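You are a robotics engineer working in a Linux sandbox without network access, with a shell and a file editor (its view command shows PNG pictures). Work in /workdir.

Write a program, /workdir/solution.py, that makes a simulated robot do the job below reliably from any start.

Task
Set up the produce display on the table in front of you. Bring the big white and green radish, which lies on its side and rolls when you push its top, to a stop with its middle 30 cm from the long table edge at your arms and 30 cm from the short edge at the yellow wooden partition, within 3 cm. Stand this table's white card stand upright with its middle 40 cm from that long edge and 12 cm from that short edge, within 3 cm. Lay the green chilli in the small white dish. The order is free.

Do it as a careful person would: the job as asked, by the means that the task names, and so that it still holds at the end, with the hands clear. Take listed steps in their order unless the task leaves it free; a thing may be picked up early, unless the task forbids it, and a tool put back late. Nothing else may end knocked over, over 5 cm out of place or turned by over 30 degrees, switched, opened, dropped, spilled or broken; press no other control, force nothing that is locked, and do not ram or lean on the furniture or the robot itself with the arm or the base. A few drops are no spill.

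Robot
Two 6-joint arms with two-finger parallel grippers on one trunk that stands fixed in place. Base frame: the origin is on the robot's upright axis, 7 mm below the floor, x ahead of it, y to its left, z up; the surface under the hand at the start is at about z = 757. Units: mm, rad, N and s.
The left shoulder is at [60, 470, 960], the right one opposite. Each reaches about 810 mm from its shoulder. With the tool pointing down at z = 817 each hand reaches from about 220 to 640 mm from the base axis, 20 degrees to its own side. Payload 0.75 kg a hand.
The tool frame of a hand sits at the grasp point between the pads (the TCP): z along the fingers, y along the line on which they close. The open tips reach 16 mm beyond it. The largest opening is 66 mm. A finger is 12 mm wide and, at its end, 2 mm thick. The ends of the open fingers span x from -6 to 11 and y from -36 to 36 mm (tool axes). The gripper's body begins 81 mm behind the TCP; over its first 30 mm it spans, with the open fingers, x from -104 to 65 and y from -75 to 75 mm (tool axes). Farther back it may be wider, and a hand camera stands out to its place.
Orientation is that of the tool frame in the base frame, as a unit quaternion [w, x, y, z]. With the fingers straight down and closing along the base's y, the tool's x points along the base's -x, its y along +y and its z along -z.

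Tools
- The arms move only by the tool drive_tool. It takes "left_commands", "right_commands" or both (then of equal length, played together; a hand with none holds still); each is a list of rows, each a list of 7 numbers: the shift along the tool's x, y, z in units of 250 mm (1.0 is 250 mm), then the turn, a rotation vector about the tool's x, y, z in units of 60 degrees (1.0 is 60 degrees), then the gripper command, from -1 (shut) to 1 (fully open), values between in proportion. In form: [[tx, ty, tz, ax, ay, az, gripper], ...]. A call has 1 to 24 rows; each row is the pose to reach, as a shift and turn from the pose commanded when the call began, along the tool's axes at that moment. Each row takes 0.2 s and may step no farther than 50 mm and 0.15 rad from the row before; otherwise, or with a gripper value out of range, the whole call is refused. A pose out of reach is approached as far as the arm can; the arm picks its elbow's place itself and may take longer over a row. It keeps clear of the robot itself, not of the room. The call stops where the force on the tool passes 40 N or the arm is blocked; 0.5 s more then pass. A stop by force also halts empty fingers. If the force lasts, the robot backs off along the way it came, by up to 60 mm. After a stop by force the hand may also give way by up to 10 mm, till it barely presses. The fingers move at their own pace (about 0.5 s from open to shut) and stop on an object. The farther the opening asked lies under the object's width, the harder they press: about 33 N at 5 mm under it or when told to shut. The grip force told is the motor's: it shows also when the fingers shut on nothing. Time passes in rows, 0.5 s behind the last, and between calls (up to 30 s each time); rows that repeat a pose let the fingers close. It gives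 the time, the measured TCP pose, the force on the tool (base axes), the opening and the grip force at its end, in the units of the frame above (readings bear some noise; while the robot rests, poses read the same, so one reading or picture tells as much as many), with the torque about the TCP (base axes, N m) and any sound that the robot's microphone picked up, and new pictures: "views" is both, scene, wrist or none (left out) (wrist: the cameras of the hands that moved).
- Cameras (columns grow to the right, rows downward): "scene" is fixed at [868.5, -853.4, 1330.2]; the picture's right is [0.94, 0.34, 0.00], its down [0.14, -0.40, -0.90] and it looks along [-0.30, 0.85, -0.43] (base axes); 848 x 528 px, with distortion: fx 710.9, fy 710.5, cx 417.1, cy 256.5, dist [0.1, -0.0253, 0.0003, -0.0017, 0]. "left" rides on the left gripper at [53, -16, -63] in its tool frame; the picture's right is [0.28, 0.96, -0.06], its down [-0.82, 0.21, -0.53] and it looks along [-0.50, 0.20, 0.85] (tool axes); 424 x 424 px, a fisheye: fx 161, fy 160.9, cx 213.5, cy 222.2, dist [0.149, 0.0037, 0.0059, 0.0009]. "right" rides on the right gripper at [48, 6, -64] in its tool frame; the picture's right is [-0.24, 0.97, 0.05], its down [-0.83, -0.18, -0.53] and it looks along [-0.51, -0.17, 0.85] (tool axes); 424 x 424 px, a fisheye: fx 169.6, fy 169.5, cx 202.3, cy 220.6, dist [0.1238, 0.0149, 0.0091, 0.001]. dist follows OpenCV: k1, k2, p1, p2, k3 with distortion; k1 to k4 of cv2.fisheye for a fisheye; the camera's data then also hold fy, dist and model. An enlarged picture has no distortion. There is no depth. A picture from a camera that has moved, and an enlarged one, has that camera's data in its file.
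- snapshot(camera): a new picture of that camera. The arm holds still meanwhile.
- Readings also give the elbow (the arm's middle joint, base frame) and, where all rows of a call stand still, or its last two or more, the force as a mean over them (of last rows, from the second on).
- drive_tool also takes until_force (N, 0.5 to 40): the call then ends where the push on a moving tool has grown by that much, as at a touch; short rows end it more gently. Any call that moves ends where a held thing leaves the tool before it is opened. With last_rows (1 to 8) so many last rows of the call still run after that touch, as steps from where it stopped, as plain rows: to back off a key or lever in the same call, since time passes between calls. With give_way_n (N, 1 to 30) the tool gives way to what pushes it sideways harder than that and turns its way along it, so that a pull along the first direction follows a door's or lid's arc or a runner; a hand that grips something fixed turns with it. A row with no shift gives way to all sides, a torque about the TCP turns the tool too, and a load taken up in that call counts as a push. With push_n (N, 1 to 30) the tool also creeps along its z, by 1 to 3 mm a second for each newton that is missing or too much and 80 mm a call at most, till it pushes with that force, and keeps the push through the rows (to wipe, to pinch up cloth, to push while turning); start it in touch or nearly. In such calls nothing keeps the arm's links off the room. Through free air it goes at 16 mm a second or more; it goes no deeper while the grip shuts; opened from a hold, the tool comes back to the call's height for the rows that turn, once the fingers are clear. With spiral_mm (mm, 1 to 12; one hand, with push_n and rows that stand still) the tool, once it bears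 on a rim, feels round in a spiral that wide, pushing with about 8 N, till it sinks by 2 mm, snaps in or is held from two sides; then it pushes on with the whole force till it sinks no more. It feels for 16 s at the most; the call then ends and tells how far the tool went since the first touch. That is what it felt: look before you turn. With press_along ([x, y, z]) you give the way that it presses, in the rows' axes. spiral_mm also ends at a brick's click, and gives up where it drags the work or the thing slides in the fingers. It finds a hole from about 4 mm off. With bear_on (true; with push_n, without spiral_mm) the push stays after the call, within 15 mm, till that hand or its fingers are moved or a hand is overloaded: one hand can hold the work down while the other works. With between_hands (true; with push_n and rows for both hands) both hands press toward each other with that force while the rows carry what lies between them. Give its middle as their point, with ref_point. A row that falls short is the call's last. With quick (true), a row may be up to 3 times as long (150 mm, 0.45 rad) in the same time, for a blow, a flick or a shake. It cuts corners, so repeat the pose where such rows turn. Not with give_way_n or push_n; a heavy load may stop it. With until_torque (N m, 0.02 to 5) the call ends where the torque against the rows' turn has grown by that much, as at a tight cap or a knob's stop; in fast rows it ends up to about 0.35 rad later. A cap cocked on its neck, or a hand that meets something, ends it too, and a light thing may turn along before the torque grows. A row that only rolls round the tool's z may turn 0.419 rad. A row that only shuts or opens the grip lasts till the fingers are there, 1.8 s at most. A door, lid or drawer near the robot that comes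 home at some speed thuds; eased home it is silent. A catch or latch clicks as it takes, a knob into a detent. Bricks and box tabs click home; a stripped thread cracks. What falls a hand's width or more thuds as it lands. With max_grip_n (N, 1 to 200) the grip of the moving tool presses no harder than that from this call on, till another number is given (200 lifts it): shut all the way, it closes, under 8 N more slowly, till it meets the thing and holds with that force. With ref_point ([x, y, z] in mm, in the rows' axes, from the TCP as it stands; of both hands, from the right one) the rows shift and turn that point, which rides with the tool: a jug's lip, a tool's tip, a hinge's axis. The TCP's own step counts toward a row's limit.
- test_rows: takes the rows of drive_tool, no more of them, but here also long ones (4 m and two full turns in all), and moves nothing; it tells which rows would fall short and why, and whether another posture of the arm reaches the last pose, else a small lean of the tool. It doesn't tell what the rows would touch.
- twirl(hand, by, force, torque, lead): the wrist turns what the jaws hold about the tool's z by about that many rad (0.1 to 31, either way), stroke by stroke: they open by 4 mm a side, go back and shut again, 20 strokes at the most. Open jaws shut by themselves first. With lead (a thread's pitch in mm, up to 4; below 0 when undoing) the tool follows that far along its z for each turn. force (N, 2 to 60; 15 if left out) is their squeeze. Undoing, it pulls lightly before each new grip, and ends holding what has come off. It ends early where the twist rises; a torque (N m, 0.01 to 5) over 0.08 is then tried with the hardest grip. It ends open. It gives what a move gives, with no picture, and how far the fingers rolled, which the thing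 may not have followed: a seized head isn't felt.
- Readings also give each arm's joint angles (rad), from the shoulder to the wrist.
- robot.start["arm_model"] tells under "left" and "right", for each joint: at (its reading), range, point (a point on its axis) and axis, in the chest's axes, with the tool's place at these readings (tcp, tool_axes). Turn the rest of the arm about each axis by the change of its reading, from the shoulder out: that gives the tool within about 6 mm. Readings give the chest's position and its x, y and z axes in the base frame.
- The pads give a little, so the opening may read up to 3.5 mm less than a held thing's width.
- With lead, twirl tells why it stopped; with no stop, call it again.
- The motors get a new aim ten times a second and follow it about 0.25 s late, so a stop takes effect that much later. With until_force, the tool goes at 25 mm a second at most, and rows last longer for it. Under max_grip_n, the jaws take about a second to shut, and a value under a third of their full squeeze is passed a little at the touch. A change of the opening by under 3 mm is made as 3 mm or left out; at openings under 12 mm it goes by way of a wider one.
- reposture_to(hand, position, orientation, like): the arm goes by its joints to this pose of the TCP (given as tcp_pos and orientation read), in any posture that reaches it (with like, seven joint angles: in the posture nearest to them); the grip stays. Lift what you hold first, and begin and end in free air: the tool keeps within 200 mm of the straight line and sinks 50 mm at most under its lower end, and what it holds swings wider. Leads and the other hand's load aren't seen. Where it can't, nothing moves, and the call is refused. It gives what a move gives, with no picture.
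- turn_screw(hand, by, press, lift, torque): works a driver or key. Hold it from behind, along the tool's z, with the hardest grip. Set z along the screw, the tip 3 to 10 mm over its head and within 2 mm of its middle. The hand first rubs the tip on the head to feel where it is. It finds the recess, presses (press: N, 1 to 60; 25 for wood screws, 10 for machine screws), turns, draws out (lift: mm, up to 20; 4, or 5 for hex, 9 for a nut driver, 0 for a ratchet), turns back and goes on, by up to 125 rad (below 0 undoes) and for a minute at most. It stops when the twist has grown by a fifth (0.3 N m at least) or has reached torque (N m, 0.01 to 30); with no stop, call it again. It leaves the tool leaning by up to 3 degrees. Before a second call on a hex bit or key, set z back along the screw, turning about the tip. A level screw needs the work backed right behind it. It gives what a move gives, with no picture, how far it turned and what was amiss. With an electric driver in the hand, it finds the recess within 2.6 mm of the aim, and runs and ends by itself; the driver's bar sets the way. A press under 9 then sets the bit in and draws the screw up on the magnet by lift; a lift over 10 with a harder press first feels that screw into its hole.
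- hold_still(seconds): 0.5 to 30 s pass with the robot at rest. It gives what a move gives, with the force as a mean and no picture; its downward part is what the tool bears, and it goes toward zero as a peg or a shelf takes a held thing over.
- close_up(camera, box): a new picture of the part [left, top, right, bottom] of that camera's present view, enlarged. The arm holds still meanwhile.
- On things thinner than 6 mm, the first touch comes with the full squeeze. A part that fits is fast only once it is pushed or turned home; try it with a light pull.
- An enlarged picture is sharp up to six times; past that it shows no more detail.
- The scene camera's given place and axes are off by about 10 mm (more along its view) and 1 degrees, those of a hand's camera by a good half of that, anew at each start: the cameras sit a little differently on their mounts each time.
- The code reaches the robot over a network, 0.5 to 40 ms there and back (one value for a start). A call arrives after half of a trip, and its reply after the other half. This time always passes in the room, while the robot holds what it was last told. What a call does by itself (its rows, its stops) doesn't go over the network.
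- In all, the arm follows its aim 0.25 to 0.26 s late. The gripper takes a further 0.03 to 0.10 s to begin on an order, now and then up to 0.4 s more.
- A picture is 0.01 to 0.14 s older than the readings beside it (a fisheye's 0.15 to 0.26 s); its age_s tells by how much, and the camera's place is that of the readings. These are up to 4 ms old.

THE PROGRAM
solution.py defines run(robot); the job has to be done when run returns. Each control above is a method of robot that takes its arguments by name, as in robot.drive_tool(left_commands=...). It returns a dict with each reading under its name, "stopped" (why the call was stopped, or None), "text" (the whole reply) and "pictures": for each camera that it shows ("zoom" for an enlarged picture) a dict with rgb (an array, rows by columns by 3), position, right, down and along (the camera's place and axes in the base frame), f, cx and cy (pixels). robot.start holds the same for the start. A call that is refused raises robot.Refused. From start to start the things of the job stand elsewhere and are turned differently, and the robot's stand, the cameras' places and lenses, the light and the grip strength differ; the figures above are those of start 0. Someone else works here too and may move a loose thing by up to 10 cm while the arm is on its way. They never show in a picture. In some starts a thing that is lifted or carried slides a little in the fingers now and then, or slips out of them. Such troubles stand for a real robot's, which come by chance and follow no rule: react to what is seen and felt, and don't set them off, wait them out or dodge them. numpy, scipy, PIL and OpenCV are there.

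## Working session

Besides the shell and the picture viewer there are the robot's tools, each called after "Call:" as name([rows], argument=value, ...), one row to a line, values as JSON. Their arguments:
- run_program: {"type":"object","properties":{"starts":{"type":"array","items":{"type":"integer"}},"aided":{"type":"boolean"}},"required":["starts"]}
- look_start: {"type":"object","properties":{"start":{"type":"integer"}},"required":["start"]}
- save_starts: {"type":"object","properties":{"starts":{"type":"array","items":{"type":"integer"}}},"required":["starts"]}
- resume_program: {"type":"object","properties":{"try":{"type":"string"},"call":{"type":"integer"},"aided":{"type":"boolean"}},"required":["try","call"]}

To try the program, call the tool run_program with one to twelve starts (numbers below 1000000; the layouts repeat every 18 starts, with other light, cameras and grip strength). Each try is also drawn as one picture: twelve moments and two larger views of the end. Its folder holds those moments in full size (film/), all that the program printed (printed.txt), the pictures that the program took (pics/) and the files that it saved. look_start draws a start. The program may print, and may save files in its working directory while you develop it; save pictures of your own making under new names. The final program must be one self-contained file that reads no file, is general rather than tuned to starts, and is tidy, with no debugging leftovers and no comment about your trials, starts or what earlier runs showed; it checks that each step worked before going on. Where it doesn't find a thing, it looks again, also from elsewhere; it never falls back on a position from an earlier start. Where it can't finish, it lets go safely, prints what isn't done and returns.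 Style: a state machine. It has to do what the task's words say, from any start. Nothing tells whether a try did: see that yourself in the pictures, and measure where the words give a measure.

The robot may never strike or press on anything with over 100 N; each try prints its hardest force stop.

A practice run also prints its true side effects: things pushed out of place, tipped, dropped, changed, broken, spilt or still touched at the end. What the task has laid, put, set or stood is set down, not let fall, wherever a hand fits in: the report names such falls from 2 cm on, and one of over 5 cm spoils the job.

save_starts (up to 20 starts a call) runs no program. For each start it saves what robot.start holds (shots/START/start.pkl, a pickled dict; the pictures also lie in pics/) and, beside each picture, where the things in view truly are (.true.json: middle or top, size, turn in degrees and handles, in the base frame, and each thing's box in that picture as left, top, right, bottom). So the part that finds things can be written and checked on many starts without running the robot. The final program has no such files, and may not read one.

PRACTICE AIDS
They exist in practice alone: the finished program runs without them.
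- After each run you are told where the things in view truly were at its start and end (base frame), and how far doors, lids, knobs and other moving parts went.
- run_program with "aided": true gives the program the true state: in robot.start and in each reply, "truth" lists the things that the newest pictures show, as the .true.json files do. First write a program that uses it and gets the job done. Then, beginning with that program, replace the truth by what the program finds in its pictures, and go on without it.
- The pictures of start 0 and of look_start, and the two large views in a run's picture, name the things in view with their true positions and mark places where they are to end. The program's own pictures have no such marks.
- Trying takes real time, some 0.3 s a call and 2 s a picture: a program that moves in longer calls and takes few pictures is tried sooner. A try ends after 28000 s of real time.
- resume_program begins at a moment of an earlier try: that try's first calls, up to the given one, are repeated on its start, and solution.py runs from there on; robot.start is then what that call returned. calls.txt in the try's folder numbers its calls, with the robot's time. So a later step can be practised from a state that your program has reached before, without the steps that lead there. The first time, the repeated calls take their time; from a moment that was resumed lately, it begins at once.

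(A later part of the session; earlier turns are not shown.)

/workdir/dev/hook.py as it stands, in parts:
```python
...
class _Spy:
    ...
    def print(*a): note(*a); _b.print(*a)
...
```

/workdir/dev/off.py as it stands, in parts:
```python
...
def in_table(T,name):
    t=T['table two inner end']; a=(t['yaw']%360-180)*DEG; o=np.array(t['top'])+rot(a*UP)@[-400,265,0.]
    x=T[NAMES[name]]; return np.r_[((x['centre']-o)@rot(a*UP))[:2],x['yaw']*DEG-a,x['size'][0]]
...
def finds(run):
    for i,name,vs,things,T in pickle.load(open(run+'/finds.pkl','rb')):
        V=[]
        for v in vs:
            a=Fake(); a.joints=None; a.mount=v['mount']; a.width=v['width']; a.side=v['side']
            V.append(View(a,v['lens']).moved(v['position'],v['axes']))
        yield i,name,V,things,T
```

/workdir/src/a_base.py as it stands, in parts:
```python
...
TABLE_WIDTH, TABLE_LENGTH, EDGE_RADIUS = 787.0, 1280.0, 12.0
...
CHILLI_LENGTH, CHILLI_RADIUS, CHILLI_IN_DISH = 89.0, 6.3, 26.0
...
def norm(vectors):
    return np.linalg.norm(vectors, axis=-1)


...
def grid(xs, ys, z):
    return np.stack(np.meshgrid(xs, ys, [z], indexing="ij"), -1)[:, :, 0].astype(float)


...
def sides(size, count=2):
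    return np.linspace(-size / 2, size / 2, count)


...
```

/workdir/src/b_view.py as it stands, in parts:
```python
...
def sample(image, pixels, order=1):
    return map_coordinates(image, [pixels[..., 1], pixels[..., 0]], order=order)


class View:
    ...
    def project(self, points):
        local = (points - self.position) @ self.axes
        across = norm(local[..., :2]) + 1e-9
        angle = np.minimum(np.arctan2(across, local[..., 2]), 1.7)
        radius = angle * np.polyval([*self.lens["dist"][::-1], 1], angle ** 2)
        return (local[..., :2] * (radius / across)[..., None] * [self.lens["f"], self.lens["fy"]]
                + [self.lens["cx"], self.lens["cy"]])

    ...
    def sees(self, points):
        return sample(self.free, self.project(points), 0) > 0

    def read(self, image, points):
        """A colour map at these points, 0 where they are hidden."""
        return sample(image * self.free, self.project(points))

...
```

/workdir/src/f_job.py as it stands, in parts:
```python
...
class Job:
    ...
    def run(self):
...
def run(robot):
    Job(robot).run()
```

```bash
cd /workdir && cat dev/show.py; echo ------; cat dev/t4.py; echo ------; cat dev/t3.py; echo -----; cat dev/hook.py; echo ----; cat dev/build.py; ls
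```

```text
exec(open('/workdir/dev/off.py').read())
run=glob.glob('/workdir/runs/'+sys.argv[1])[0]; m=sys.argv[3] if len(sys.argv)>3 else 'white'
_fo=fit_outline
def fit_outline(name,v,g,*a,**k):
    r=_fo(name,v,g,*a,**k); print(name,g*[1,1,57.3,100],r[0]*[1,1,57.3,100],round(r[1],2)); return r
A=[];B=[]
for i,name,V,things,T in finds(run):
    if str(i) in sys.argv[2].split(','):
        th=find_things(V) if name=='all' else {name:find_again(name,V[0],things)}
        if T: print('true',{n:(in_table(T,n)-[6.5,3.5,0,0])*[1,1,57.3,1] for n in th})
        print(th); A+=[draw(v,th) for v in V]; B+=[getattr(v,m)*v.free for v in V]
sheet(A+B,min(4,len(A)))
------
exec(open('/workdir/dev/off.py').read())
ims=[]
for run in sorted(glob.glob('/workdir/runs/'+sys.argv[1])):
    if not os.path.exists(run+'/finds.pkl'): continue
    recs=pickle.load(open(run+'/finds.pkl','rb'))
    want=[r[0] for r in recs if r[1]=='all' and r[4] and norm(in_table(r[4],'chilli')[:2]-in_table(r[4],'dish')[:2])<50]
    for i,name,V,things,T in finds(run):
        if name!='all' or i not in want: continue
        th=dict.fromkeys(HIDDEN_BY)
        for n in ('radish','dish','chilli'): th[n]=find_thing(n,V,th)
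        d=in_table(T,'chilli')-in_table(T,'dish'); m=th['chilli'][:2]-th['dish'][:2]
        print(run[-14:],i,'true',d[:2],'%.0f'%norm(d[:2]),'meas',m,'%.0f'%norm(m),'len',in_table(T,'chilli')[3],'%.0f'%(89*th['chilli'][3]))
        v=min([v for v in V if chilli_in(v,26) is not None],key=lambda v:v.position[2]+2*norm(v.position[:2]-th['dish'][:2])); u=v.project(np.r_[th['dish'][:2],26]).astype(int)
        print('    ',[(w.position.round().astype(int).tolist(),(chilli_in(w,26)[:2]-th['dish'][:2]).round().astype(int).tolist()) for w in V if chilli_in(w,26) is not None]) if len(sys.argv)>2 else 0
        if len(ims)<16 and u.min()>35 and u.max()<389: ims+=[cv2.resize(np.ascontiguousarray(x[u[1]-35:u[1]+35,u[0]-35:u[0]+35]),(160,160),interpolation=cv2.INTER_CUBIC) for x in (v.lens['rgb'][...,::-1],v.green)]
sheet(ims,8)
------
exec(open('/workdir/dev/off.py').read())
_fo=fit_outline; S=[]
def fit_outline(name,*a,**k):
    r=_fo(name,*a,**k); S.append((name,*r)); return r
for run in sorted(glob.glob('/workdir/runs/'+sys.argv[1])):
    R={}
    for i,name,V,things,T in finds(run):
        S.clear(); th=find_things(V) if name=='all' else {name:find_again(name,V[0],things)}
        for n,s in th.items():
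            g=in_table(T,n)[:2]-[6.5,3.5] if T else s
            if g is None: print('   ',run[-8:],i,name,n,'NONE'); continue
            good=max([x[2] for x in S if x[0]==n and norm(x[1][:2]-g[:2])<15],default=0); bad=max([x[2] for x in S if x[0]==n and norm(x[1][:2]-g[:2])>=15],default=0)
            e=999 if s is None else norm(s[:2]-g[:2])
            if e>11: print('   ',run[-8:],i,name,n,round(e),round(good,2),round(bad,2))
            R.setdefault((n[:2].upper() if name=='all' else n[:2]),[]).append((good,bad,e))
    print(run[-8:],*[f"{k} {min(x[0] for x in v):.2f}/{max(x[1] for x in v):.2f} e{max(x[2] for x in v):.0f} |".replace('0.00/0.00 ','') for k,v in R.items()])
-----


# ---- development wrapper
import pickle as _pk, builtins as _b, traceback as _tb, time as _time, sys as _sys
_run = run
_NM = {'radish': 'r', 'card stand': 'c', 'side dish': 'd', 'green chilli': 'h'}
class _Spy:
    def __init__(s, robot):
        s._r = robot; s.start = robot.start; s.Refused = robot.Refused; s.n = 0; s.truth = {}; s.t = 0; s._t(robot.start)
    def _t(s, r):
        s.t = r.get('t', s.t)
        for t in r.get('truth') or []: s.truth[t['name']] = t
    def __getattr__(s, n):
        def f(**k):
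            r = getattr(s._r, n)(**k); s.n += 1; s._t(r); return r
        return f
def run(robot):
    global print, find_things, find_again
    spy = _Spy(robot); f = open('notes.txt', 'w'); tr = open('trace.txt', 'w'); F = []
    def note(*a):
        for g in (f, tr): _b.print(f'[{spy.n} {spy.t:.0f}s]', *a, file=g, flush=True)
    def print(*a): note(*a); _b.print(*a)
    np.set_printoptions(precision=1, suppress=True, linewidth=200)
    def true():
        if not spy.truth: return {}
        t = spy.truth['table two inner end']; a0 = (t['yaw'] % 360 - 180); o0 = np.array(t['top']) + rot(a0*DEG*UP) @ [-400, 265, 0.]
        return {_NM[k]: [*((v['centre'] - o0) @ rot(a0*DEG*UP)).round().astype(int).tolist(), int(v['yaw'] - a0), v['tilt']] for k, v in spy.truth.items() if k in _NM}
    def wrapm(n):
        o = getattr(Job, n)
        def g(self, *a, **k):
            note('>', n)
            try: return o(self, *a, **k)
            finally:
                if n == 'choose' and self.plan: p = self.plan; g = p.grasp; note('   ', p.name, p.arm.side, 'cost %d yaw %d pitch %d roll %d detour %d' % (p.cost, g[3]/DEG, round(g[4:]@heading(g[3])/DEG), round(g[4:]@heading(g[3]+np.pi/2)/DEG), p.detour), g[:2] - self.things[p.name][:2], p.end[:2])
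                if n in ('search', 'lay_chilli'):
                    note('   ', {k[:2]: (v*[1,1,57.3,100]).round().astype(int).tolist() for k, v in self.things.items() if v is not None})
                    if spy.truth: note('    true', true())
        g.__name__ = n
        setattr(Job, n, g)
    for n in ('calibrate', 'check', 'search', 'choose', 'follow_dish', 'straddle_radish', 'slide_radish', 'take_card', 'stand_card', 'take_chilli', 'carry_chilli', 'lay_chilli', 'pass_chilli', 'let_go'):
        wrapm(n)
    on = Arm._note; last = {}
    def _note(s, rep):
        on(s, rep)
        if spy.n:
            fr = _sys._getframe(2); p = s.pose(); c = s.pose(s.commanded)
            o = [spy.n, s.side[0], fr.f_back.f_code.co_name[:9] + '/' + fr.f_code.co_name[:7], p[:3], 'cmd', (c-p)[:3].round().astype(int), 'Fz', s.lift_force, 'w', s.width]
            tcp, axes, _ = s.forward(s.joints); sh, el, wr = s.pivots[[1, 2, 4]]
            o += ['F', round(norm(np.array(rep[s.side + '_ft_force']))), 'spare', round(norm(el - sh) + norm(wr - el) - norm(tcp - axes[:, 2] * norm(s.tcp - wr) - sh))]
            if 'poses' in fr.f_locals and fr.f_code.co_name != 'nudge': o += ['err', (p - fr.f_locals['poses'][-1])[:3]]
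            T = true(); o += [f'{k}{v}' for k, v in T.items() if last.get(k) != v]; last.update(T)
            o += [f'{k}: {v}' for k, v in rep.items() if 'sound' in k or (k == 'stopped' and v)]
            _b.print(*o, file=tr, flush=True)
    Arm._note = _note
    vi = View.__init__
    def init(s, arm, p): vi(s, arm, p); s.w = arm.width
    View.__init__ = init
    pk = lambda v: dict(lens=v.lens, position=v.position, axes=v.axes, side=v.arm.side, mount=v.arm.mount, width=v.w)
    f1, f2 = find_things, find_again
    def find_things(views, *x): F.append((spy.n, 'all', [pk(v) for v in views], None, dict(spy.truth))); return f1(views, *x)
    def find_again(name, view, things): F.append((spy.n, name, [pk(view)], dict(things), dict(spy.truth))); return f2(name, view, things)
    if '_fault' in globals(): _fault(note)
    t0 = _time.process_time()
    try: _run(spy)
    except Exception:
        note(_tb.format_exc()); raise
    finally:
        note('cpu', _time.process_time() - t0)
        _pk.dump(F, open('finds.pkl', 'wb'))
----
import glob,re,ast,collections
parts=[open(f).read().strip('\n') for f in sorted(glob.glob('/workdir/src/*.py'))]
s='\n\n\n'.join(parts)+'\n'
open('/workdir/solution.py','w').write(s)
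t=ast.parse(s)
defs=set()
for n in ast.walk(t):
    if isinstance(n,(ast.FunctionDef,ast.ClassDef)): defs.add(n.name)
    if isinstance(n,ast.Attribute) and isinstance(n.ctx,ast.Store): defs.add(n.attr)
for n in t.body:
    if isinstance(n,ast.Assign): defs|={x.id for tg in n.targets for x in ast.walk(tg) if isinstance(x,ast.Name)}
    if isinstance(n,(ast.Import,ast.ImportFrom)): defs|={a.asname or a.name for a in n.names}
used={n.id for n in ast.walk(t) if isinstance(n,ast.Name) and isinstance(n.ctx,ast.Load)}|{n.attr for n in ast.walk(t) if isinstance(n,ast.Attribute) and isinstance(n.ctx,ast.Load)}
print('unused:',sorted(defs-used))
for f in ast.walk(t):
    if isinstance(f,ast.FunctionDef):
        st={n.id for n in ast.walk(f) if isinstance(n,ast.Name) and isinstance(n.ctx,ast.Store)}|{a.arg for a in f.args.args}
        ld={n.id for n in ast.walk(f) if isinstance(n,ast.Name) and isinstance(n.ctx,ast.Load)}
        if st-ld-{'_','self'}: print(f.name,'unused locals',st-ld-{'_','self'})
print(len(s.splitlines()),'lines; long:',[(i+1,len(l)) for i,l in enumerate(s.splitlines()) if len(l)>120])
dev
out
pics
runs
shots
solution.py
src
start0
```

```bash
cd /workdir && cat src/d_arm.py src/e_plan.py
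```

```text
# ---------------------------------------------------------------- the arms

class Arm:
    """One arm: its kinematics, and moves that make up for the slack of its soft joints."""

    def __init__(self, robot, side):
        self.robot, self.side = robot, side
        model = robot.start["arm_model"][side]
        chest, chest_axes = np.array(robot.start["chest position"]), np.array(robot.start["chest axes"])
        self.used = norm(np.array(model["axis"])) > 0.5
        self.home, self.limits = np.array(model["at"])[self.used], np.array(model["range"])[self.used]
        self.pivots = chest + np.array(model["point"])[self.used] @ chest_axes
        self.hinges = np.array(model["axis"])[self.used] @ chest_axes
        self.length = norm(np.diff(self.pivots[[1, 2, 4]], axis=0)).sum()
        self.tcp = chest + np.array(model["tcp"]) @ chest_axes
        self.tool_axes = rot(rotvec((np.array(model["tool_axes"]) @ chest_axes).T))
        self.calibration = Calibration()
        self._note(robot.start)
        self.commanded, self.opening = self.joints, OPEN
        self.lag_rising, self.lag_falling = np.zeros(6), np.zeros(6)
        tcp, axes, _ = self.forward(self.joints)
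        camera = robot.start["pictures"][side]
        self.mount = (axes.T @ (camera["position"] - tcp),
                      axes.T @ np.array([camera["right"], camera["down"], camera["along"]]).T)

    def forward(self, joints):
        """TCP, tool axes and Jacobian in the base frame."""
        turn, shift, pivots, hinges = np.eye(3), np.zeros(3), [], []
        for pivot, hinge, angle in zip(self.pivots, self.hinges, joints - self.home):
            pivots.append(turn @ pivot + shift)
            hinges.append(turn @ hinge)
            turn = turn @ rot(hinge * angle)
            shift = pivots[-1] - turn @ pivot
        tcp = turn @ self.tcp + shift
        return tcp, turn @ self.tool_axes, np.c_[np.cross(hinges, tcp - pivots), hinges].T

    def _inverse(self, tcp, axes, joints):
        """Joint angles near the given ones for this TCP and these axes, or None."""
        weights = np.r_[1, 1, 1, 200, 200, 200]
        for _ in range(25):
            now, now_axes, jacobian = self.forward(joints)
            miss = np.r_[tcp - now, rotvec(axes @ now_axes.T)] * weights
            if norm(miss) < 0.05:
                return joints
            jacobian = jacobian * weights[:, None]
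            step = np.linalg.solve(jacobian.T @ jacobian + np.eye(6), jacobian.T @ miss)
            joints = joints + step / max(1, abs(step).max() / 0.6)
        return None

    def _note(self, reply):
        w, x, y, z = reply[self.side + "_orientation"]
        coarse = np.array(reply[self.side + "_joint angles"])[self.used]
        fine = self._inverse(reply[self.side + "_tcp_pos"], Rotation.from_quat([x, y, z, w]).as_matrix(), coarse)
        self.joints = coarse if fine is None else fine
        self.width, self.lift_force = reply[self.side + "_grip_width"], reply[self.side + "_ft_force"][2]

    def shoulder(self):
        origin, turn = self.calibration.frame()
        return (self.pivots[1] - origin) @ turn

    def outward(self, xy):
        """The bearing from the shoulder to a place."""
        turn = self.calibration.yaw()
        return wrap(bearing(xy[:2] - self.shoulder()[:2]) + turn) - turn

    def unwound(self, pose):
        """The pose with its yaw counted the way that the wrist can turn."""
        outward = self.outward(pose)
        return np.r_[pose[:3], outward + wrap(pose[3] - outward), pose[4:]]

    def pose(self, joints=None):
        """The tool's true pose at these joint readings (the present ones if left out)."""
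        origin, turn = self.calibration.frame()
        tcp, axes, _ = self.forward((self.joints if joints is None else joints) + self.calibration.offsets(self))
        axes = turn.T @ axes
        lean = axes[:2, 2] / np.sinc(np.arccos(min(1, -axes[2, 2])) / np.pi)
        yaw = bearing(-(rot([-lean[1], lean[0], 0]) @ axes)[:, 0])
        return self.unwound(np.r_[(tcp - origin) @ turn + axes @ FINGERTIP, yaw, lean])

    def _in_base(self, pose):
        origin, turn = self.calibration.frame()
        axes = turn @ attitude(pose)
        return origin + turn @ pose[:3] - axes @ FINGERTIP, axes

    def _readings_for(self, pose, near):
        offsets = self.calibration.offsets(self)
        joints = self._inverse(*self._in_base(pose), near + offsets)
        if joints is None:
            raise Setback(f"the {self.side} arm can't reach")
        return joints - offsets

    def _span(self, pose):
        """The way from the shoulder to the wrist."""
        tcp, axes = self._in_base(pose)
        return tcp - axes[:, 2] * norm(self.tcp - self.pivots[4]) - self.pivots[1]

    def spare(self, pose):
        """How much farther the arm could stretch."""
        return self.length - norm(self._span(pose))

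    def reaches(self, pose, spare=PLANNED_SPARE):
        """Whether the arm gets there without being stretched or at the end of a joint."""
        span, at_home = self._span(pose), bearing(self.pivots[4] - self.pivots[1])
        if not 200 < norm(span) < self.length - spare:
            return False
        swing = wrap(bearing(span) - at_home)
        twist = wrap(pose[3] - self.outward(pose)) - wrap(bearing(-self.tool_axes[:, 0]) - at_home)
        near = self.home + np.r_[swing * np.sign(self.hinges[0, 2]), 0, 0, 0, 0, twist * np.sign(self.hinges[5, 2])]
        joints = self._inverse(*self._in_base(pose), near)
        return (joints is not None and joints[4] > 0.2
                and np.all((joints > self.limits[:, 0] + 0.15) & (joints < self.limits[:, 1] - 0.15)))

    def _send(self, path, **options):
        """Drive through these commanded joint angles, in rows and calls of the allowed length."""
        rows, last = [], self.commanded
        for joints in path:
            (start, start_axes, _), (end, end_axes, _) = self.forward(last), self.forward(joints)
            count = int(max(norm(end - start) / 45, norm(rotvec(start_axes.T @ end_axes)) / 0.135)) + 1
            rows += list(np.linspace(last, joints, count + 1)[1:])
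            last = joints
        for first in range(0, len(rows), 20):
            start, start_axes, _ = self.forward(self.commanded)
            commands = []
            for joints in rows[first:first + 20]:
                tcp, axes, _ = self.forward(joints)
                commands.append(np.r_[(tcp - start) @ start_axes / 250, rotvec(start_axes.T @ axes) / (60 * DEG),
                                      2 * self.opening / OPEN - 1].tolist())
            reply = self.robot.drive_tool(**{self.side + "_commands": commands}, **options)
            self.commanded = joints
            self._note(reply)
            if reply["stopped"] or "out of reach" in reply["text"]:
                self.commanded = self.joints
                raise Setback(reply["stopped"] or f"the {self.side} arm fell short")
        return reply

    def _follow(self, poses):
        """Pass through free air, each joint commanded ahead by the lag that it last showed that way."""
        path, last = [], self.joints
        lag = np.clip(self.joints - self.commanded, self.lag_rising, self.lag_falling)
        for pose in poses:
            joints = self._readings_for(pose, last)
            change = joints - last
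            lag = np.where(change > 0.1 * DEG, self.lag_rising, np.where(change < -0.1 * DEG, self.lag_falling, lag))
            path.append(joints - lag)
            before, last = last, joints
        self._send(path + path[-1:])
        lag, change = self.joints - self.commanded, self.joints - before
        went = np.sign(change) * (abs(change) > 0.15 * DEG) * (change * (last - before) > 0)
        self.lag_rising = np.where(went > 0, lag, np.minimum(lag, self.lag_rising)).clip(-1.5 * DEG, 1.5 * DEG)
        self.lag_falling = np.where(went < 0, lag, np.maximum(lag, self.lag_falling)).clip(self.lag_rising, 3.5 * DEG)

    def move(self, pose, step=30.0, within=None):
        """Go straight to a pose, at step mm a row; with within, correct till the tips are that near."""
        pose = self.unwound(pose)
        self._follow(between(self.pose(), pose, step))
        for _ in range(4 if within else 0):
            if norm(self.pose()[:3] - pose[:3]) < within:
                break
            self._follow([pose])

    def travel(self, pose, within=None):
        """Go to a pose by way of a height that clears everything on the table."""
        here = self.pose()
        if here[2] < TRAVEL_HEIGHT - 20:
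            self.move(self.reachable(at_height(here, TRAVEL_HEIGHT), EASY_SPARE))
        if pose[2] < TRAVEL_HEIGHT:
            self.move(self.reachable(at_height(pose, TRAVEL_HEIGHT), EASY_SPARE))
        self.move(pose, within=within)

    def rise(self, height, step=8.0):
        here = self.pose()
        self.move(self.reachable(at_height(here, here[2] + height)), step)

    def reachable(self, pose, spare=LEAST_SPARE):
        """The pose, drawn toward the shoulder as far as it takes."""
        inward = np.r_[-heading(self.outward(pose)), 0, 0, 0, 0]
        for way in range(0, 300, 10):
            if self.reaches(pose + way * inward, spare):
                return pose + way * inward
        raise Setback(f"the {self.side} arm can't reach")

    def nudge(self, shift, step=6.0):
        """Shift the command itself, as is needed when the tool bears on something."""
        start = self.pose(self.commanded)
        poses = between(start, start + np.r_[shift, 0, 0, 0], step)
        self._send([self._readings_for(pose, self.commanded) for pose in poses])

    def ease(self):
        """Take the strain out of the joints, so that the hand doesn't spring when it comes free."""
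        self._send([self.joints - np.clip(0, self.lag_rising, self.lag_falling)] * 2)

    def touch_down(self, pose, lowest):
        """Go down to a pose and on till the hand bears on something; False if it gets to lowest without."""
        self.move(pose, step=8)
        forces, stalled = [self.lift_force], 0.0
        while self.pose()[2] > lowest:
            before = self.pose()[2]
            self.nudge(-3 * UP)
            sunk = before - self.pose()[2]
            stalled = stalled + 3 - sunk if sunk < 1.8 else 0.0
            if not stalled:
                forces.append(self.lift_force)
            elif stalled > 9 or self.lift_force > max(np.median(forces), 4) + 5:
                return True
        return False

    def lift_off(self):
        """Raise the tips just off what they bear on."""
        start = self.pose()[2]
        self.ease()
        for _ in range(20):
            if self.pose()[2] > start + 0.7:
                break
            self.nudge(1.5 * UP)

    def grip(self, opening, **options):
        """Order this opening and wait till the fingers rest."""
        self.opening = opening
        for _ in range(5):
            before = self.width
            self._send([self.commanded] * 2, **options)
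            if abs(self.width - before) < 0.5 or abs(self.width - opening) < 1.5:
                break

    def holds(self, name):
        return self.opening == 0 and name in HELD_WIDTH and HELD_WIDTH[name][0] < self.width < HELD_WIDTH[name][1]

    def picture(self):
        return View(self, self._send([self.commanded], views="wrist")["pictures"][self.side])

    def look(self):
        """A picture from here, placed in the table frame."""
        return self.calibration.place(self.picture())

    def vantage(self, target, height, back=0, turn=0.0):
        """A pose from which the hand's camera has the target in the clear part of its picture."""
        outward = self.outward(np.array(target))
        for way in range(back, 900, 20):
            lean = np.clip(np.arctan2(way, height) - 5 * DEG, 0, 45 * DEG)
            pose = np.r_[target - way * heading(outward), height, outward + turn, lean * heading(outward)]
            if self.reaches(pose, EASY_SPARE):
                return pose
        raise Setback(f"the {self.side} arm can't reach")



# ---------------------------------------------------------------- planning

Plan = collections.namedtuple("Plan", "name cost arm grasp end detour")
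EASY_COST, RELAY_COST = 250, 40


def radish_grasps(radish):
    """Costs and poses with the open fingers astride the radish's top: it is too thick to grip."""
    for along, flip, pitch, roll in itertools.product((5, -15), (0, np.pi), range(-40, 41, 10), range(-24, 25, 6)):
        radius = radish[3] * np.interp(along, *RADISH_PROFILE.T)
        rise, yaw = np.sqrt(max(radius ** 2 - (OPEN / 2) ** 2, 0)), radish[2] + flip
        xy = radish[:2] + along * heading(radish[2]) - rise * np.sin(roll * DEG) * heading(yaw + np.pi / 2)
        z = radish[3] * RADISH_RADIUS + rise * np.cos(roll * DEG)
        yield 5 - along + pitch ** 2 / 40 + roll ** 2 / 5, tool_pose(xy, z, yaw, pitch * DEG, roll * DEG)


def card_grasps(card):
    """Costs and poses with the fingers on both faces of the card, near its top."""
    for short, flip, pitch in itertools.product((0, 12, 25, 38), (0, np.pi), range(20, 81, 5)):
        yaw = card[2] + flip
        yield (2 * short + (pitch - 30) ** 2 / 30,
               tool_pose(card[:2] - short * heading(yaw), card[3] * CARD_HEIGHT - 34, yaw, pitch * DEG))


def chilli_grasps(chilli, dish):
    """Costs and poses, at carrying height, with the fingers on both sides of the chilli and off the dish's rim."""
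    spots = ((0, 0), (0, 10), (0, -10), (20, 8), (20, -8), (-20, 8), (-20, -8))
    for spot, flip, pitch, roll in itertools.product(spots, (0, np.pi), (-20, -10, 0, 10, 20, 28), (-10, 0, 10)):
        fingers = placed(box_points([spot[0]], spot[1] + sides(AJAR + 4), [0]), chilli)[:, :2]
        off_rim = norm(fingers - dish[:2]) - dish[3] * DISH_RADIUS
        if norm(chilli[:2] - dish[:2]) < DISH_RADIUS:
            off_rim = abs(off_rim)
        yield (4 * norm(np.array(spot)) + pitch ** 2 / 30 + roll ** 2 / 5 + 15 * max(0, 15 - off_rim.min()),
               tool_pose(fingers.mean(0), CARRY_HEIGHT, chilli[2] + flip, pitch * DEG, roll * DEG))


def way_between(arm, first, last, detour, step):
    """Poses from first (left out) to last on a bow that bulges to the left by detour."""
    poses = np.array(between(arm.unwound(first), arm.unwound(last), step))
    bulge = detour * np.sin(np.linspace(0, np.pi, len(poses) + 1)[1:])
    poses[:, :2] += np.outer(bulge, heading(bearing(last - first) + np.pi / 2))
    return poses


def strain(arm, pose):
    return max(0, EASY_SPARE - arm.spare(pose)) ** 2 / 8


def plan_transfer(name, things, arms, grasps, ends, spared=None):
    """The cheapest way to bring a thing to one of the ends (costs and sightings), or None."""
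    thing = things[name]
    points = placed(SURFACES[name], thing)
    tree = cKDTree(np.vstack([PARTITION] + [placed(SURFACES[other], sighting) for other, sighting in things.items()
                                            if other not in (name, spared) and sighting is not None]))

    def crowding(grasp, poses):
        load = (points - grasp[:3]) @ rot(grasp[3] * UP)
        gaps = [tree.query(np.vstack([hand_points(pose), load @ rot(-pose[3] * UP) + pose[:3]]))[0].min()
                for pose in (grasp, *poses)]
        near_edge = max(0, EDGE_MARGIN - poses[:, 0].min())
        return np.sum(np.maximum(0, 35 - np.array(gaps)) ** 2) / 10 + 3 * near_edge

    holds = [(cost + strain(arm, grasp), arm, grasp)
             for (cost, grasp), arm in itertools.product(grasps, arms) if arm.reaches(grasp)]
    options = [(cost + end_cost + norm(end[:2] - arm.shoulder()[:2]) / 20, arm, grasp, end)
               for cost, arm, grasp in holds for end_cost, end in ends]
    best = None
    for cost, arm, grasp, end in sorted(options, key=lambda option: option[0]):
        if best and cost >= best.cost:
            break
        last = carried(grasp, thing, end)
        cost += strain(arm, last) + 5 * abs(arm.unwound(last)[3] - arm.unwound(grasp)[3])
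        for detour in (0, 40, -40, 80, -80, 130, -130):
            if best and cost + abs(detour) / 10 >= best.cost or not arm.reaches(last):
                break
            poses = way_between(arm, grasp, last, detour, 30)
            total = cost + abs(detour) / 10 + crowding(grasp, poses)
            if (not best or total < best.cost) and all(arm.reaches(pose, LEAST_SPARE) for pose in poses):
                best = Plan(name, total, arm, grasp, end, detour)
    return best


def cheapest(plans):
    return min((plan for plan in plans if plan), key=lambda plan: plan.cost, default=None)


def plan_to_mark(name, things, arms):
    """Bring the radish or the card stand to its mark, or part of the way if no arm reaches both."""
    thing = things[name]
    ends = [(4000 * (1 - share), np.r_[thing[:2] + share * (GOALS[name] - thing[:2]), thing[2:]])
            for share in (1, 0.8, 0.55, 0.3)]
    return plan_transfer(name, things, arms, (radish_grasps if name == "radish" else card_grasps)(thing), ends)


def plan_to_dish(things, arms, grasps):
    """Bring the chilli into the dish, or to a spot on the table where the other arm can take over."""
    chilli, calibration = things["chilli"], arms[0].calibration
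    ends = [(0, np.r_[things["dish"][:2], chilli[2] + turn * DEG, 1]) for turn in range(0, 360, 20)]
    direct = plan_transfer("chilli", things, arms, grasps, ends, spared="dish")
    ends = []
    for shift in box_points(range(-30, 91, 30), range(-80, 81, 40), [0])[:, :2]:
        xy = calibration.on_table(MIDWAY + shift)
        gain = norm(chilli[:2] - calibration.on_table(MIDWAY)) - norm(shift)
        if gain > 30 and min(xy[0], -xy[1]) > EDGE_MARGIN and norm(xy - GRILL_MIDDLE) > GRILL_RADIUS + 70:
            ends += [(RELAY_COST + norm(shift) / 5, np.r_[xy, flip - calibration.yaw(), 1]) for flip in (0, np.pi)]
    return cheapest([direct, plan_transfer("chilli", things, arms, grasps, ends)])
```

```bash
cd /workdir && cat src/f_job.py; cat dev/off.py; ls runs | tr '\n' ' ' | tail -c 1500
```

```text
# ---------------------------------------------------------------- the job

MIRROR = {"left": np.array([1, 1]), "right": np.array([1, -1])}
# Where the hands look from before the table is known: x, y (mirrored for the right hand) and height.
FIRST_LOOKS = ((300, 200, 350), (330, 330, 400), (340, 120, 330), (250, 420, 330))
# Later looks: hand, the place looked at, height, how far to stay back, and the turn of the wrist.
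CALIBRATION_LOOKS = (("left", (110, -140), 230, 0, 70), ("left", (110, -140), 280, 0, -40),
                     ("right", (90, -480), 230, 0, -70), ("right", (120, -350), 280, 0, 40))
USUAL_LOOKS = (("left", (170, -220), 330, 0, 30), ("left", (430, -110), 300, 180, 0),
               ("right", (150, -500), 330, 0, -20), ("right", (430, -110), 300, 260, 0))
FURTHER_LOOKS = (("left", (110, -140), 280, 0, -40), ("left", (380, -260), 320, 100, 40),
                 ("right", (120, -350), 280, 0, 40), ("right", (220, -700), 300, 0, 20))


class Job:
    """The state machine: each state is a method that returns the next state.

    find_table -> calibrate -> search -> choose, and from there one of
        straddle_radish -> slide_radish
        take_card -> stand_card
        take_chilli -> carry_chilli -> lay_chilli, or pass_chilli for the other arm to go on
    each followed by check -> search -> choose, till nothing is left and choose leads to finish.
    If the dish has been moved, lay_chilli leads through follow_dish back to carry_chilli.
    A setback in any state leads to let_go.
    """

    def __init__(self, robot):
        self.troubles = (Setback, robot.Refused)
        self.arms = {side: Arm(robot, side) for side in MIRROR}
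        self.arm, self.unparked = None, list(self.arms.values())
        self.calibration, self.calibrated = Calibration(), False
        self.views, self.things, self.plan = [], dict.fromkeys(SURFACES), None
        self.attempts = collections.Counter()
        self.trail, self.chilli_over_tips, self.chilli_height = [], 0.0, CARRY_HEIGHT

    def run(self):
        state = self.find_table
        while state:
            try:
                state = state()
            except self.troubles as trouble:
                print(f"Setback in {state.__name__}: {trouble}")
                self.attempts["setbacks"] += 1
                state = self.let_go

    # ------------------------------------------------------------ helpers

    def adopt(self, calibration):
        self.calibration = calibration
        for arm in self.arms.values():
            arm.calibration = calibration

    def park(self, arm):
        arm.travel(tool_pose(self.calibration.on_table(PARKING * MIRROR[arm.side]), 340, -self.calibration.yaw()))

    def use(self, arm, opening):
        """Make this the only arm over the table; its fingers go to this opening as it moves."""
        for other in self.unparked:
            if other is not arm:
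                self.park(other)
        self.arm, self.unparked, arm.opening = arm, [arm], opening
        return arm

    def pictures(self, looks):
        """Take those of these looks that the arms get to, beginning with the arm in use."""
        views = []
        for side, target, height, back, turn in sorted(looks, key=lambda look: self.arms[look[0]] is not self.arm):
            arm = self.use(self.arms[side], OPEN)
            with contextlib.suppress(Setback):
                arm.travel(arm.vantage(target, height, back, turn * DEG))
                views.append(arm.picture())
        if not views:
            raise Setback("the hands get nowhere to look from")
        return views

    def miss(self, name):
        """How far a thing was last seen from where it belongs; infinite if that isn't known."""
        thing, goal = self.things[name], GOALS.get(name, self.things["dish"])
        return np.inf if thing is None or goal is None else norm(thing[:2] - goal[:2])

    def all_found(self):
        return all(sighting is not None for sighting in self.things.values())

    def plan_for(self, name):
        arms = list(self.arms.values())
        if name == "chilli":
            return plan_to_dish(self.things, arms, list(chilli_grasps(self.things["chilli"], self.things["dish"])))
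        return plan_to_mark(name, self.things, arms)

    def sight(self, go, distance):
        """The planned thing as seen from this far before its grasp, or else from farther back."""
        for extra in (0, 35, 70):
            go(self.arm.reachable(drawn_back(self.plan.grasp, distance + extra)))
            seen = find_again(self.plan.name, self.arm.look(), self.things)
            if seen is not None:
                return seen
        raise Setback(f"the {self.plan.name} doesn't show")

    def approach(self, opening, distances):
        """Near the planned grasp, and correct it by a look at each distance."""
        name, planned = self.plan.name, self.plan.grasp
        arm, known = self.use(self.plan.arm, opening), self.things[name]
        for go, distance in zip((arm.travel, arm.move), distances):
            seen = self.sight(go, distance)
            if norm(seen[:2] - known[:2]) > 22 or abs(seen[2] - known[2]) > 15 * DEG:
                raise Setback(f"the {name} isn't where it was")
            self.plan = self.plan._replace(grasp=carried(planned, known, seen))
        return arm, self.plan.grasp

    def take_hold(self):
        self.trail = [self.arm.pose()]
        self.arm.grip(0, max_grip_n=GRIP_FORCE[self.plan.name])
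        if not self.arm.holds(self.plan.name):
            raise Setback(f"the fingers didn't get the {self.plan.name}")

    def planned_way(self, z, step):
        first = at_height(self.plan.grasp, z)
        last = carried(first, self.things[self.plan.name], self.plan.end)
        return way_between(self.arm, first, last, self.plan.detour, step)

    def carry(self, poses, within=None):
        """Go through these poses slowly, making sure at each that the thing is still held."""
        for pose in poses:
            self.arm.move(pose, step=8, within=within)
            self.trail.append(pose)
            if not self.arm.holds(self.plan.name):
                raise Setback(f"the {self.plan.name} slipped out")

    def put_back(self):
        """Take what is held back along its way, and set it down where it was."""
        taken, *way = self.trail
        with contextlib.suppress(*self.troubles):
            self.carry(reversed(way))
        if self.arm.holds(self.plan.name):
            self.arm.touch_down(at_height(self.arm.pose(), taken[2] + 8), taken[2])

    # ------------------------------------------------------------ states: looking and choosing

    def find_table(self):
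        if self.attempts["table"] == len(FIRST_LOOKS):
            return self.finish
        *xy, height = FIRST_LOOKS[self.attempts["table"]]
        self.attempts["table"] += 1
        if self.arm:
            self.park(self.arm)
        self.adopt(Calibration())
        self.views, self.unparked = [], list(self.arms.values())
        for side, arm in self.arms.items():
            arm.travel(tool_pose(xy * MIRROR[side], height, 0))
            self.views.append(arm.picture())
        calibration = locate_table(self.views)
        if calibration is None:
            return self.find_table
        self.adopt(calibration)
        return self.calibrate

    def calibrate(self):
        calibration = Calibration([*self.calibration.frame()[0][:2], self.calibration.yaw()])
        looks = sorted(CALIBRATION_LOOKS + USUAL_LOOKS, key=lambda look: look[0])
        self.views = calibration.absorb(self.views + self.pictures(looks), COARSE_TO_FINE)
        if not calibration.trusted():
            return self.find_table
        self.adopt(calibration)
        self.calibrated = True
        return self.search

    def check(self):
        self.things = dict.fromkeys(SURFACES)
        self.views = self.calibration.absorb(self.pictures(USUAL_LOOKS), FINE)
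        return self.search

    def search(self):
        self.things = find_things(self.views)
        if not self.all_found():
            self.things = find_things(self.views + self.calibration.absorb(self.pictures(FURTHER_LOOKS), FINE))
        if not self.all_found() and self.attempts["searches"] < MAX_SEARCHES:
            self.attempts["searches"] += 1
            return self.check
        return self.choose

    def choose(self):
        """Go on with the first thing that is out of place, unless a later one has a much freer way."""
        first_states = {"radish": self.straddle_radish, "card": self.take_card, "chilli": self.take_chilli}
        plans = []
        for name in first_states:
            if AIMED_MISS[name] < self.miss(name) < np.inf and self.attempts[name] < MAX_ATTEMPTS[name]:
                plans.append(self.plan_for(name))
                if plans[-1] and plans[-1].cost < EASY_COST:
                    break
        self.plan = cheapest(plans)
        if self.plan is None:
            return self.finish
        self.attempts[self.plan.name] += 1
        return first_states[self.plan.name]

    # ------------------------------------------------------------ states: the radish

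    def straddle_radish(self):
        arm, grasp = self.approach(OPEN, (130, 55))
        arm.move(at_height(grasp, grasp[2] + 35), step=15, within=3)
        if not arm.touch_down(at_height(grasp, grasp[2] + 12), grasp[2] - 35):
            raise Setback("the fingers didn't meet the radish")
        arm.nudge(-8 * UP)
        if arm.pose()[2] > grasp[2] + 14:
            raise Setback("the fingers aren't astride the radish")
        return self.slide_radish

    def slide_radish(self):
        arm, height = self.arm, self.arm.pose()[2]
        way = self.planned_way(height, 20)
        for pose in itertools.chain(way, itertools.repeat(way[-1], 3)):
            lack = pose[:2] - arm.pose()[:2]
            if norm(lack) > 60 or abs(arm.pose()[2] - height) > 18:
                raise Setback("the radish doesn't follow")
            if norm(lack) > 3:
                arm.nudge(np.r_[lack, 0])
        arm.ease()
        arm.rise(45, step=6)
        return self.check

    # ------------------------------------------------------------ states: the card stand

    def take_card(self):
        arm, grasp = self.approach(OPEN, (155, 75))
        arm.move(grasp, step=12, within=3)
        self.take_hold()
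        return self.stand_card

    def stand_card(self):
        arm, start = self.arm, self.arm.pose()
        way = self.planned_way(start[2] + 13, 25)
        self.carry([at_height(start, start[2] + 13), *way])
        arm.touch_down(at_height(way[-1], start[2] + 3), start[2] - 4)
        arm.ease()
        arm.grip(20)
        arm.grip(OPEN)
        arm.move(arm.reachable(drawn_back(arm.pose(), 90)), step=12)
        return self.check

    # ------------------------------------------------------------ states: the chilli

    def take_chilli(self):
        arm, grasp = self.approach(AJAR, (90, 15))
        arm.move(grasp, step=12, within=3)
        if self.miss("chilli") < DISH_RADIUS:
            # It lies aslant there, so it has to rise farther to clear the rim.
            resting, self.chilli_height = DISH_HEIGHT, CARRY_HEIGHT + 12
            arm.move(at_height(grasp, resting - 6), step=6)
        else:
            resting, self.chilli_height = CHILLI_RADIUS, CARRY_HEIGHT
            if not arm.touch_down(at_height(grasp, 16), -20) or arm.pose()[2] > 16:
                raise Setback("the fingers didn't get to the table")
            arm.lift_off()
        self.take_hold()
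        self.chilli_over_tips = resting - arm.pose()[2]
        self.carry([at_height(arm.pose(), self.chilli_height - self.chilli_over_tips)], within=6)
        return self.carry_chilli

    def carry_chilli(self):
        self.carry(self.planned_way(self.chilli_height - self.chilli_over_tips, 45))
        return self.lay_chilli if np.allclose(self.plan.end[:2], self.things["dish"][:2]) else self.pass_chilli

    def pass_chilli(self):
        arm, lowest = self.arm, CHILLI_RADIUS + 3 - self.chilli_over_tips
        if arm.touch_down(at_height(arm.pose(), lowest + 6), lowest):
            arm.lift_off()
        arm.grip(AJAR)
        arm.rise(55)
        return self.check

    def lay_chilli(self):
        """Sink in stages, aiming a little past the dish's middle so that the near end reaches its bottom."""
        arm = self.arm
        for height in (self.chilli_height - 3, CHILLI_IN_DISH + 2):
            view, here = arm.look(), arm.pose()
            dish = find_again("dish", view, self.things)
            chilli = held_chilli(view, here, here[2] + self.chilli_over_tips)
            if dish is None or chilli is None:
                raise Setback("the dish or the held chilli doesn't show")
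            self.things.update(dish=dish, chilli=chilli)
            if self.miss("chilli") > 25:
                return self.follow_dish
            end = np.r_[dish[:2] + 7 * heading(here[3]), here[3]]
            self.carry([at_height(carried(here, chilli, end), height - self.chilli_over_tips)])
        arm.grip(34)
        arm.rise(45)
        return self.check

    def follow_dish(self):
        plan = plan_to_dish(self.things, [self.arm], [(0, self.arm.pose())])
        if plan is None or self.attempts["chilli"] >= MAX_ATTEMPTS["chilli"]:
            raise Setback("the hand doesn't get to the dish")
        self.plan = plan
        self.attempts["chilli"] += 1
        return self.carry_chilli

    # ------------------------------------------------------------ states: giving up and ending

    def let_go(self):
        """Put back what is held, open the hand and take it clear."""
        arm = self.arm
        if arm and self.plan and arm.pose()[2] < TRAVEL_HEIGHT - 20:
            with contextlib.suppress(*self.troubles):
                if arm.holds(self.plan.name):
                    self.put_back()
                arm.ease()
            with contextlib.suppress(*self.troubles):
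                arm.grip(max(arm.opening, AJAR))
                arm.rise(60)
        if self.attempts["setbacks"] > MAX_SETBACKS:
            return self.finish
        return self.check if self.calibrated else self.find_table

    def finish(self):
        for arm in self.unparked:
            with contextlib.suppress(*self.troubles):
                self.park(arm)
        for name, allowed in ALLOWED_MISS.items():
            miss = self.miss(name)
            if miss == np.inf:
                print(f"Not done: the {name} or its place wasn't found.")
            else:
                print(f"{'Done' if miss <= allowed else 'Not done'}: the {name} is {miss:.0f} mm from its place.")


def run(robot):
    Job(robot).run()
import sys,glob,pickle,time,os
exec(''.join(open(f).read() for f in sorted(glob.glob('/workdir/src/*.py'))))
np.set_printoptions(precision=1,suppress=True,linewidth=220)
class Fake: Refused=KeyError
NAMES={'radish':'radish','dish':'side dish','card':'card stand','chilli':'green chilli'}
def replay(run):
    L=pickle.load(open(run+'/log.pkl','rb')); r=Fake(); r.start=L[0][2]
    arms={s:Arm(r,s) for s in('left','right')}; V=[]; T={}
    for i,(n,k,rep) in enumerate(L):
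        for t in rep.get('truth') or []: T[t['name']]=t
        for s,p in rep['pictures'].items():
            if s in arms and i: arms[s]._note(rep); v=View(arms[s],p); v.truth=dict(T); v.call=i; V.append(v)
    return arms,V,L
def start_truth(run):
    import json
    s=int(run.split('start')[-1].split('_')[0])%18; T={}
    for c in ['scene','left','right']:
        for t in json.load(open(f'/workdir/shots/{s}/pics/000_{c}.true.json'))['things']: T[t['name']]=t
    return T
def in_table(T,name):
    t=T['table two inner end']; a=(t['yaw']%360-180)*DEG; o=np.array(t['top'])+rot(a*UP)@[-400,265,0.]
    x=T[NAMES[name]]; return np.r_[((x['centre']-o)@rot(a*UP))[:2],x['yaw']*DEG-a,x['size'][0]]
def draw(v,things={}):
    im=v.lens['rgb'][...,::-1].copy()
    cs,_=cv2.findContours(v.free,cv2.RETR_LIST,cv2.CHAIN_APPROX_NONE); cv2.drawContours(im,cs,-1,(120,120,120))
    P=[table_outline(v.position)[0]]
    for n,s in things.items():
        if s is None: continue
        if n=='chilli': P.append(placed(box_points(sides(89,20),[0],[6]),s)); continue
        for part in PARTS[n]:
            c=placed(part,s); P.append(outline(v,c)[0]@c)
    for k,p in enumerate(P):
        for u in v.project(p[v.facing(p,.3)]): cv2.circle(im,(int(round(u[0])),int(round(u[1]))),0,(255,0,255) if k else (255,255,0),-1)
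    return im
def sheet(ims,n,name='/workdir/out/a.png'):
    ims=[im if im.ndim==3 else cv2.cvtColor(np.uint8(np.clip(im,0,1)*255),cv2.COLOR_GRAY2BGR) for im in ims]
    while len(ims)%n: ims.append(ims[0]*0)
    cv2.imwrite(name,np.vstack([np.hstack(ims[i:i+n]) for i in range(0,len(ims),n)]))
def finds(run):
    for i,name,vs,things,T in pickle.load(open(run+'/finds.pkl','rb')):
        V=[]
        for v in vs:
            a=Fake(); a.joints=None; a.mount=v['mount']; a.width=v['width']; a.side=v['side']
            V.append(View(a,v['lens']).moved(v['position'],v['axes']))
        yield i,name,V,things,T
t0 005_start1 005_start15 005_start8 006_start14 006_start6 007_start16 007_start5 008_start20 008_start3 009_start36 009_start37 009_start40 009_start41 009_start42 009_start43 009_start44 009_start45 009_start46 009_start47 009_start49 009_start53 010_start0 010_start5 010_start8 011_start1 011_start10 011_start11 011_start13 011_start16 011_start17 011_start2 011_start3 011_start4 011_start6 011_start7 011_start9 012_start100 012_start101 012_start102 012_start103 012_start104 012_start105 012_start106 012_start107 012_start108 012_start109 012_start110 012_start111 013_start18 013_start21 013_start22 013_start23 013_start25 013_start26 013_start27 013_start34 014_start18 014_start19 014_start24 014_start26 014_start27 014_start28 014_start30 014_start34 015_start12 015_start20 015_start21 015_start29 015_start31 015_start32 015_start33 015_start35 016_start0 016_start13 016_start16 016_start2 016_start20 016_start31 016_start5 016_start8 017_start13 017_start23 017_start29 017_start30 017_start31 017_start34 017_start5 017_start6 018_start10071 018_start10990 018_start11909 018_start1800 018_start2719 018_start3638 018_start4557 018_start5476 018_start6395 018_start7314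 018_start8233 018_start9152 019_start10990 020_start10990 020_start5476 020_start9152 021_start10990 021_start54 021_start55 021_start58 021_start59 021_start61 021_start62 021_start63 021_start65 021_start67 021_start70 021_start71 022_start2719 022_start54 022_start55 022_start57 022_start68 022_start69 
```

```bash
cd /workdir && cat > dev/t5.py <<'EOF'
exec(open('/workdir/dev/off.py').read())
from multiprocessing import Pool
def cands(view,z):
    points = grid(np.arange(-10, TABLE_WIDTH, 1.5), np.arange(-1000, 10, 1.5), z)
    pixels = view.project(points)
    g=sample(view.green * view.free, pixels)
    count, labels, stats, _ = cv2.connectedComponentsWithStats(np.uint8(g > 0.5))
    for label in range(1, count):
        if not 150 < stats[label, cv2.CC_STAT_AREA] < 1200: continue
        streak = points[labels == label][:, :2]
        middle = streak.mean(0)
        along, across = np.linalg.svd(streak - middle, full_matrices=False)[2]
        way = (streak - middle) @ along
        length, width = np.ptp(way), 4 * np.std((streak - middle) @ across)
        middle = middle + along * (way.max() + way.min()) / 2
        whole = view.sees(np.c_[middle + np.outer(sides(length + 12, 7), along), np.full(7, z)]).all()
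        if whole and 60 < length < 115 and width < 0.33 * length:
            yield middle,length,width,g[labels==label].mean(),np.percentile(g[labels==label],75)
def one(run):
    out=[]
    if not os.path.exists(run+'/finds.pkl'): return out
    for i,name,V,things,T in finds(run):
        if not T or name not in('all','chilli') or 'green chilli' not in T: continue
        c=in_table(T,'chilli')[:2]-[6.5,3.5]; d=in_table(T,'dish')[:2]-[6.5,3.5]
        r=in_table(T,'radish')[:2]-[6.5,3.5]
        for v in V:
            for z in (CHILLI_RADIUS,CHILLI_IN_DISH):
                for m,l,w,gm,g75 in cands(v,z):
                    out.append((run[-14:],i,z,*m,l,w,gm,g75,norm(m-c),norm(m-r),norm(c-d)<50,norm(v.position-np.r_[m,0])))
    return out
runs=sorted(sum((glob.glob('/workdir/runs/'+g) for g in sys.argv[1:]),[]))
with Pool(os.cpu_count()) as p: R=sum(p.map(one,runs),[])
pickle.dump(R,open('/workdir/out/streaks.pkl','wb'))
print(len(R))
EOF
nproc; time OMP_NUM_THREADS=1 timeout 560 python dev/t5.py '021*' '022*' '015*'
```

```text
2
1052
real	1m13.147s
user	2m6.782s
sys	0m10.006s
```

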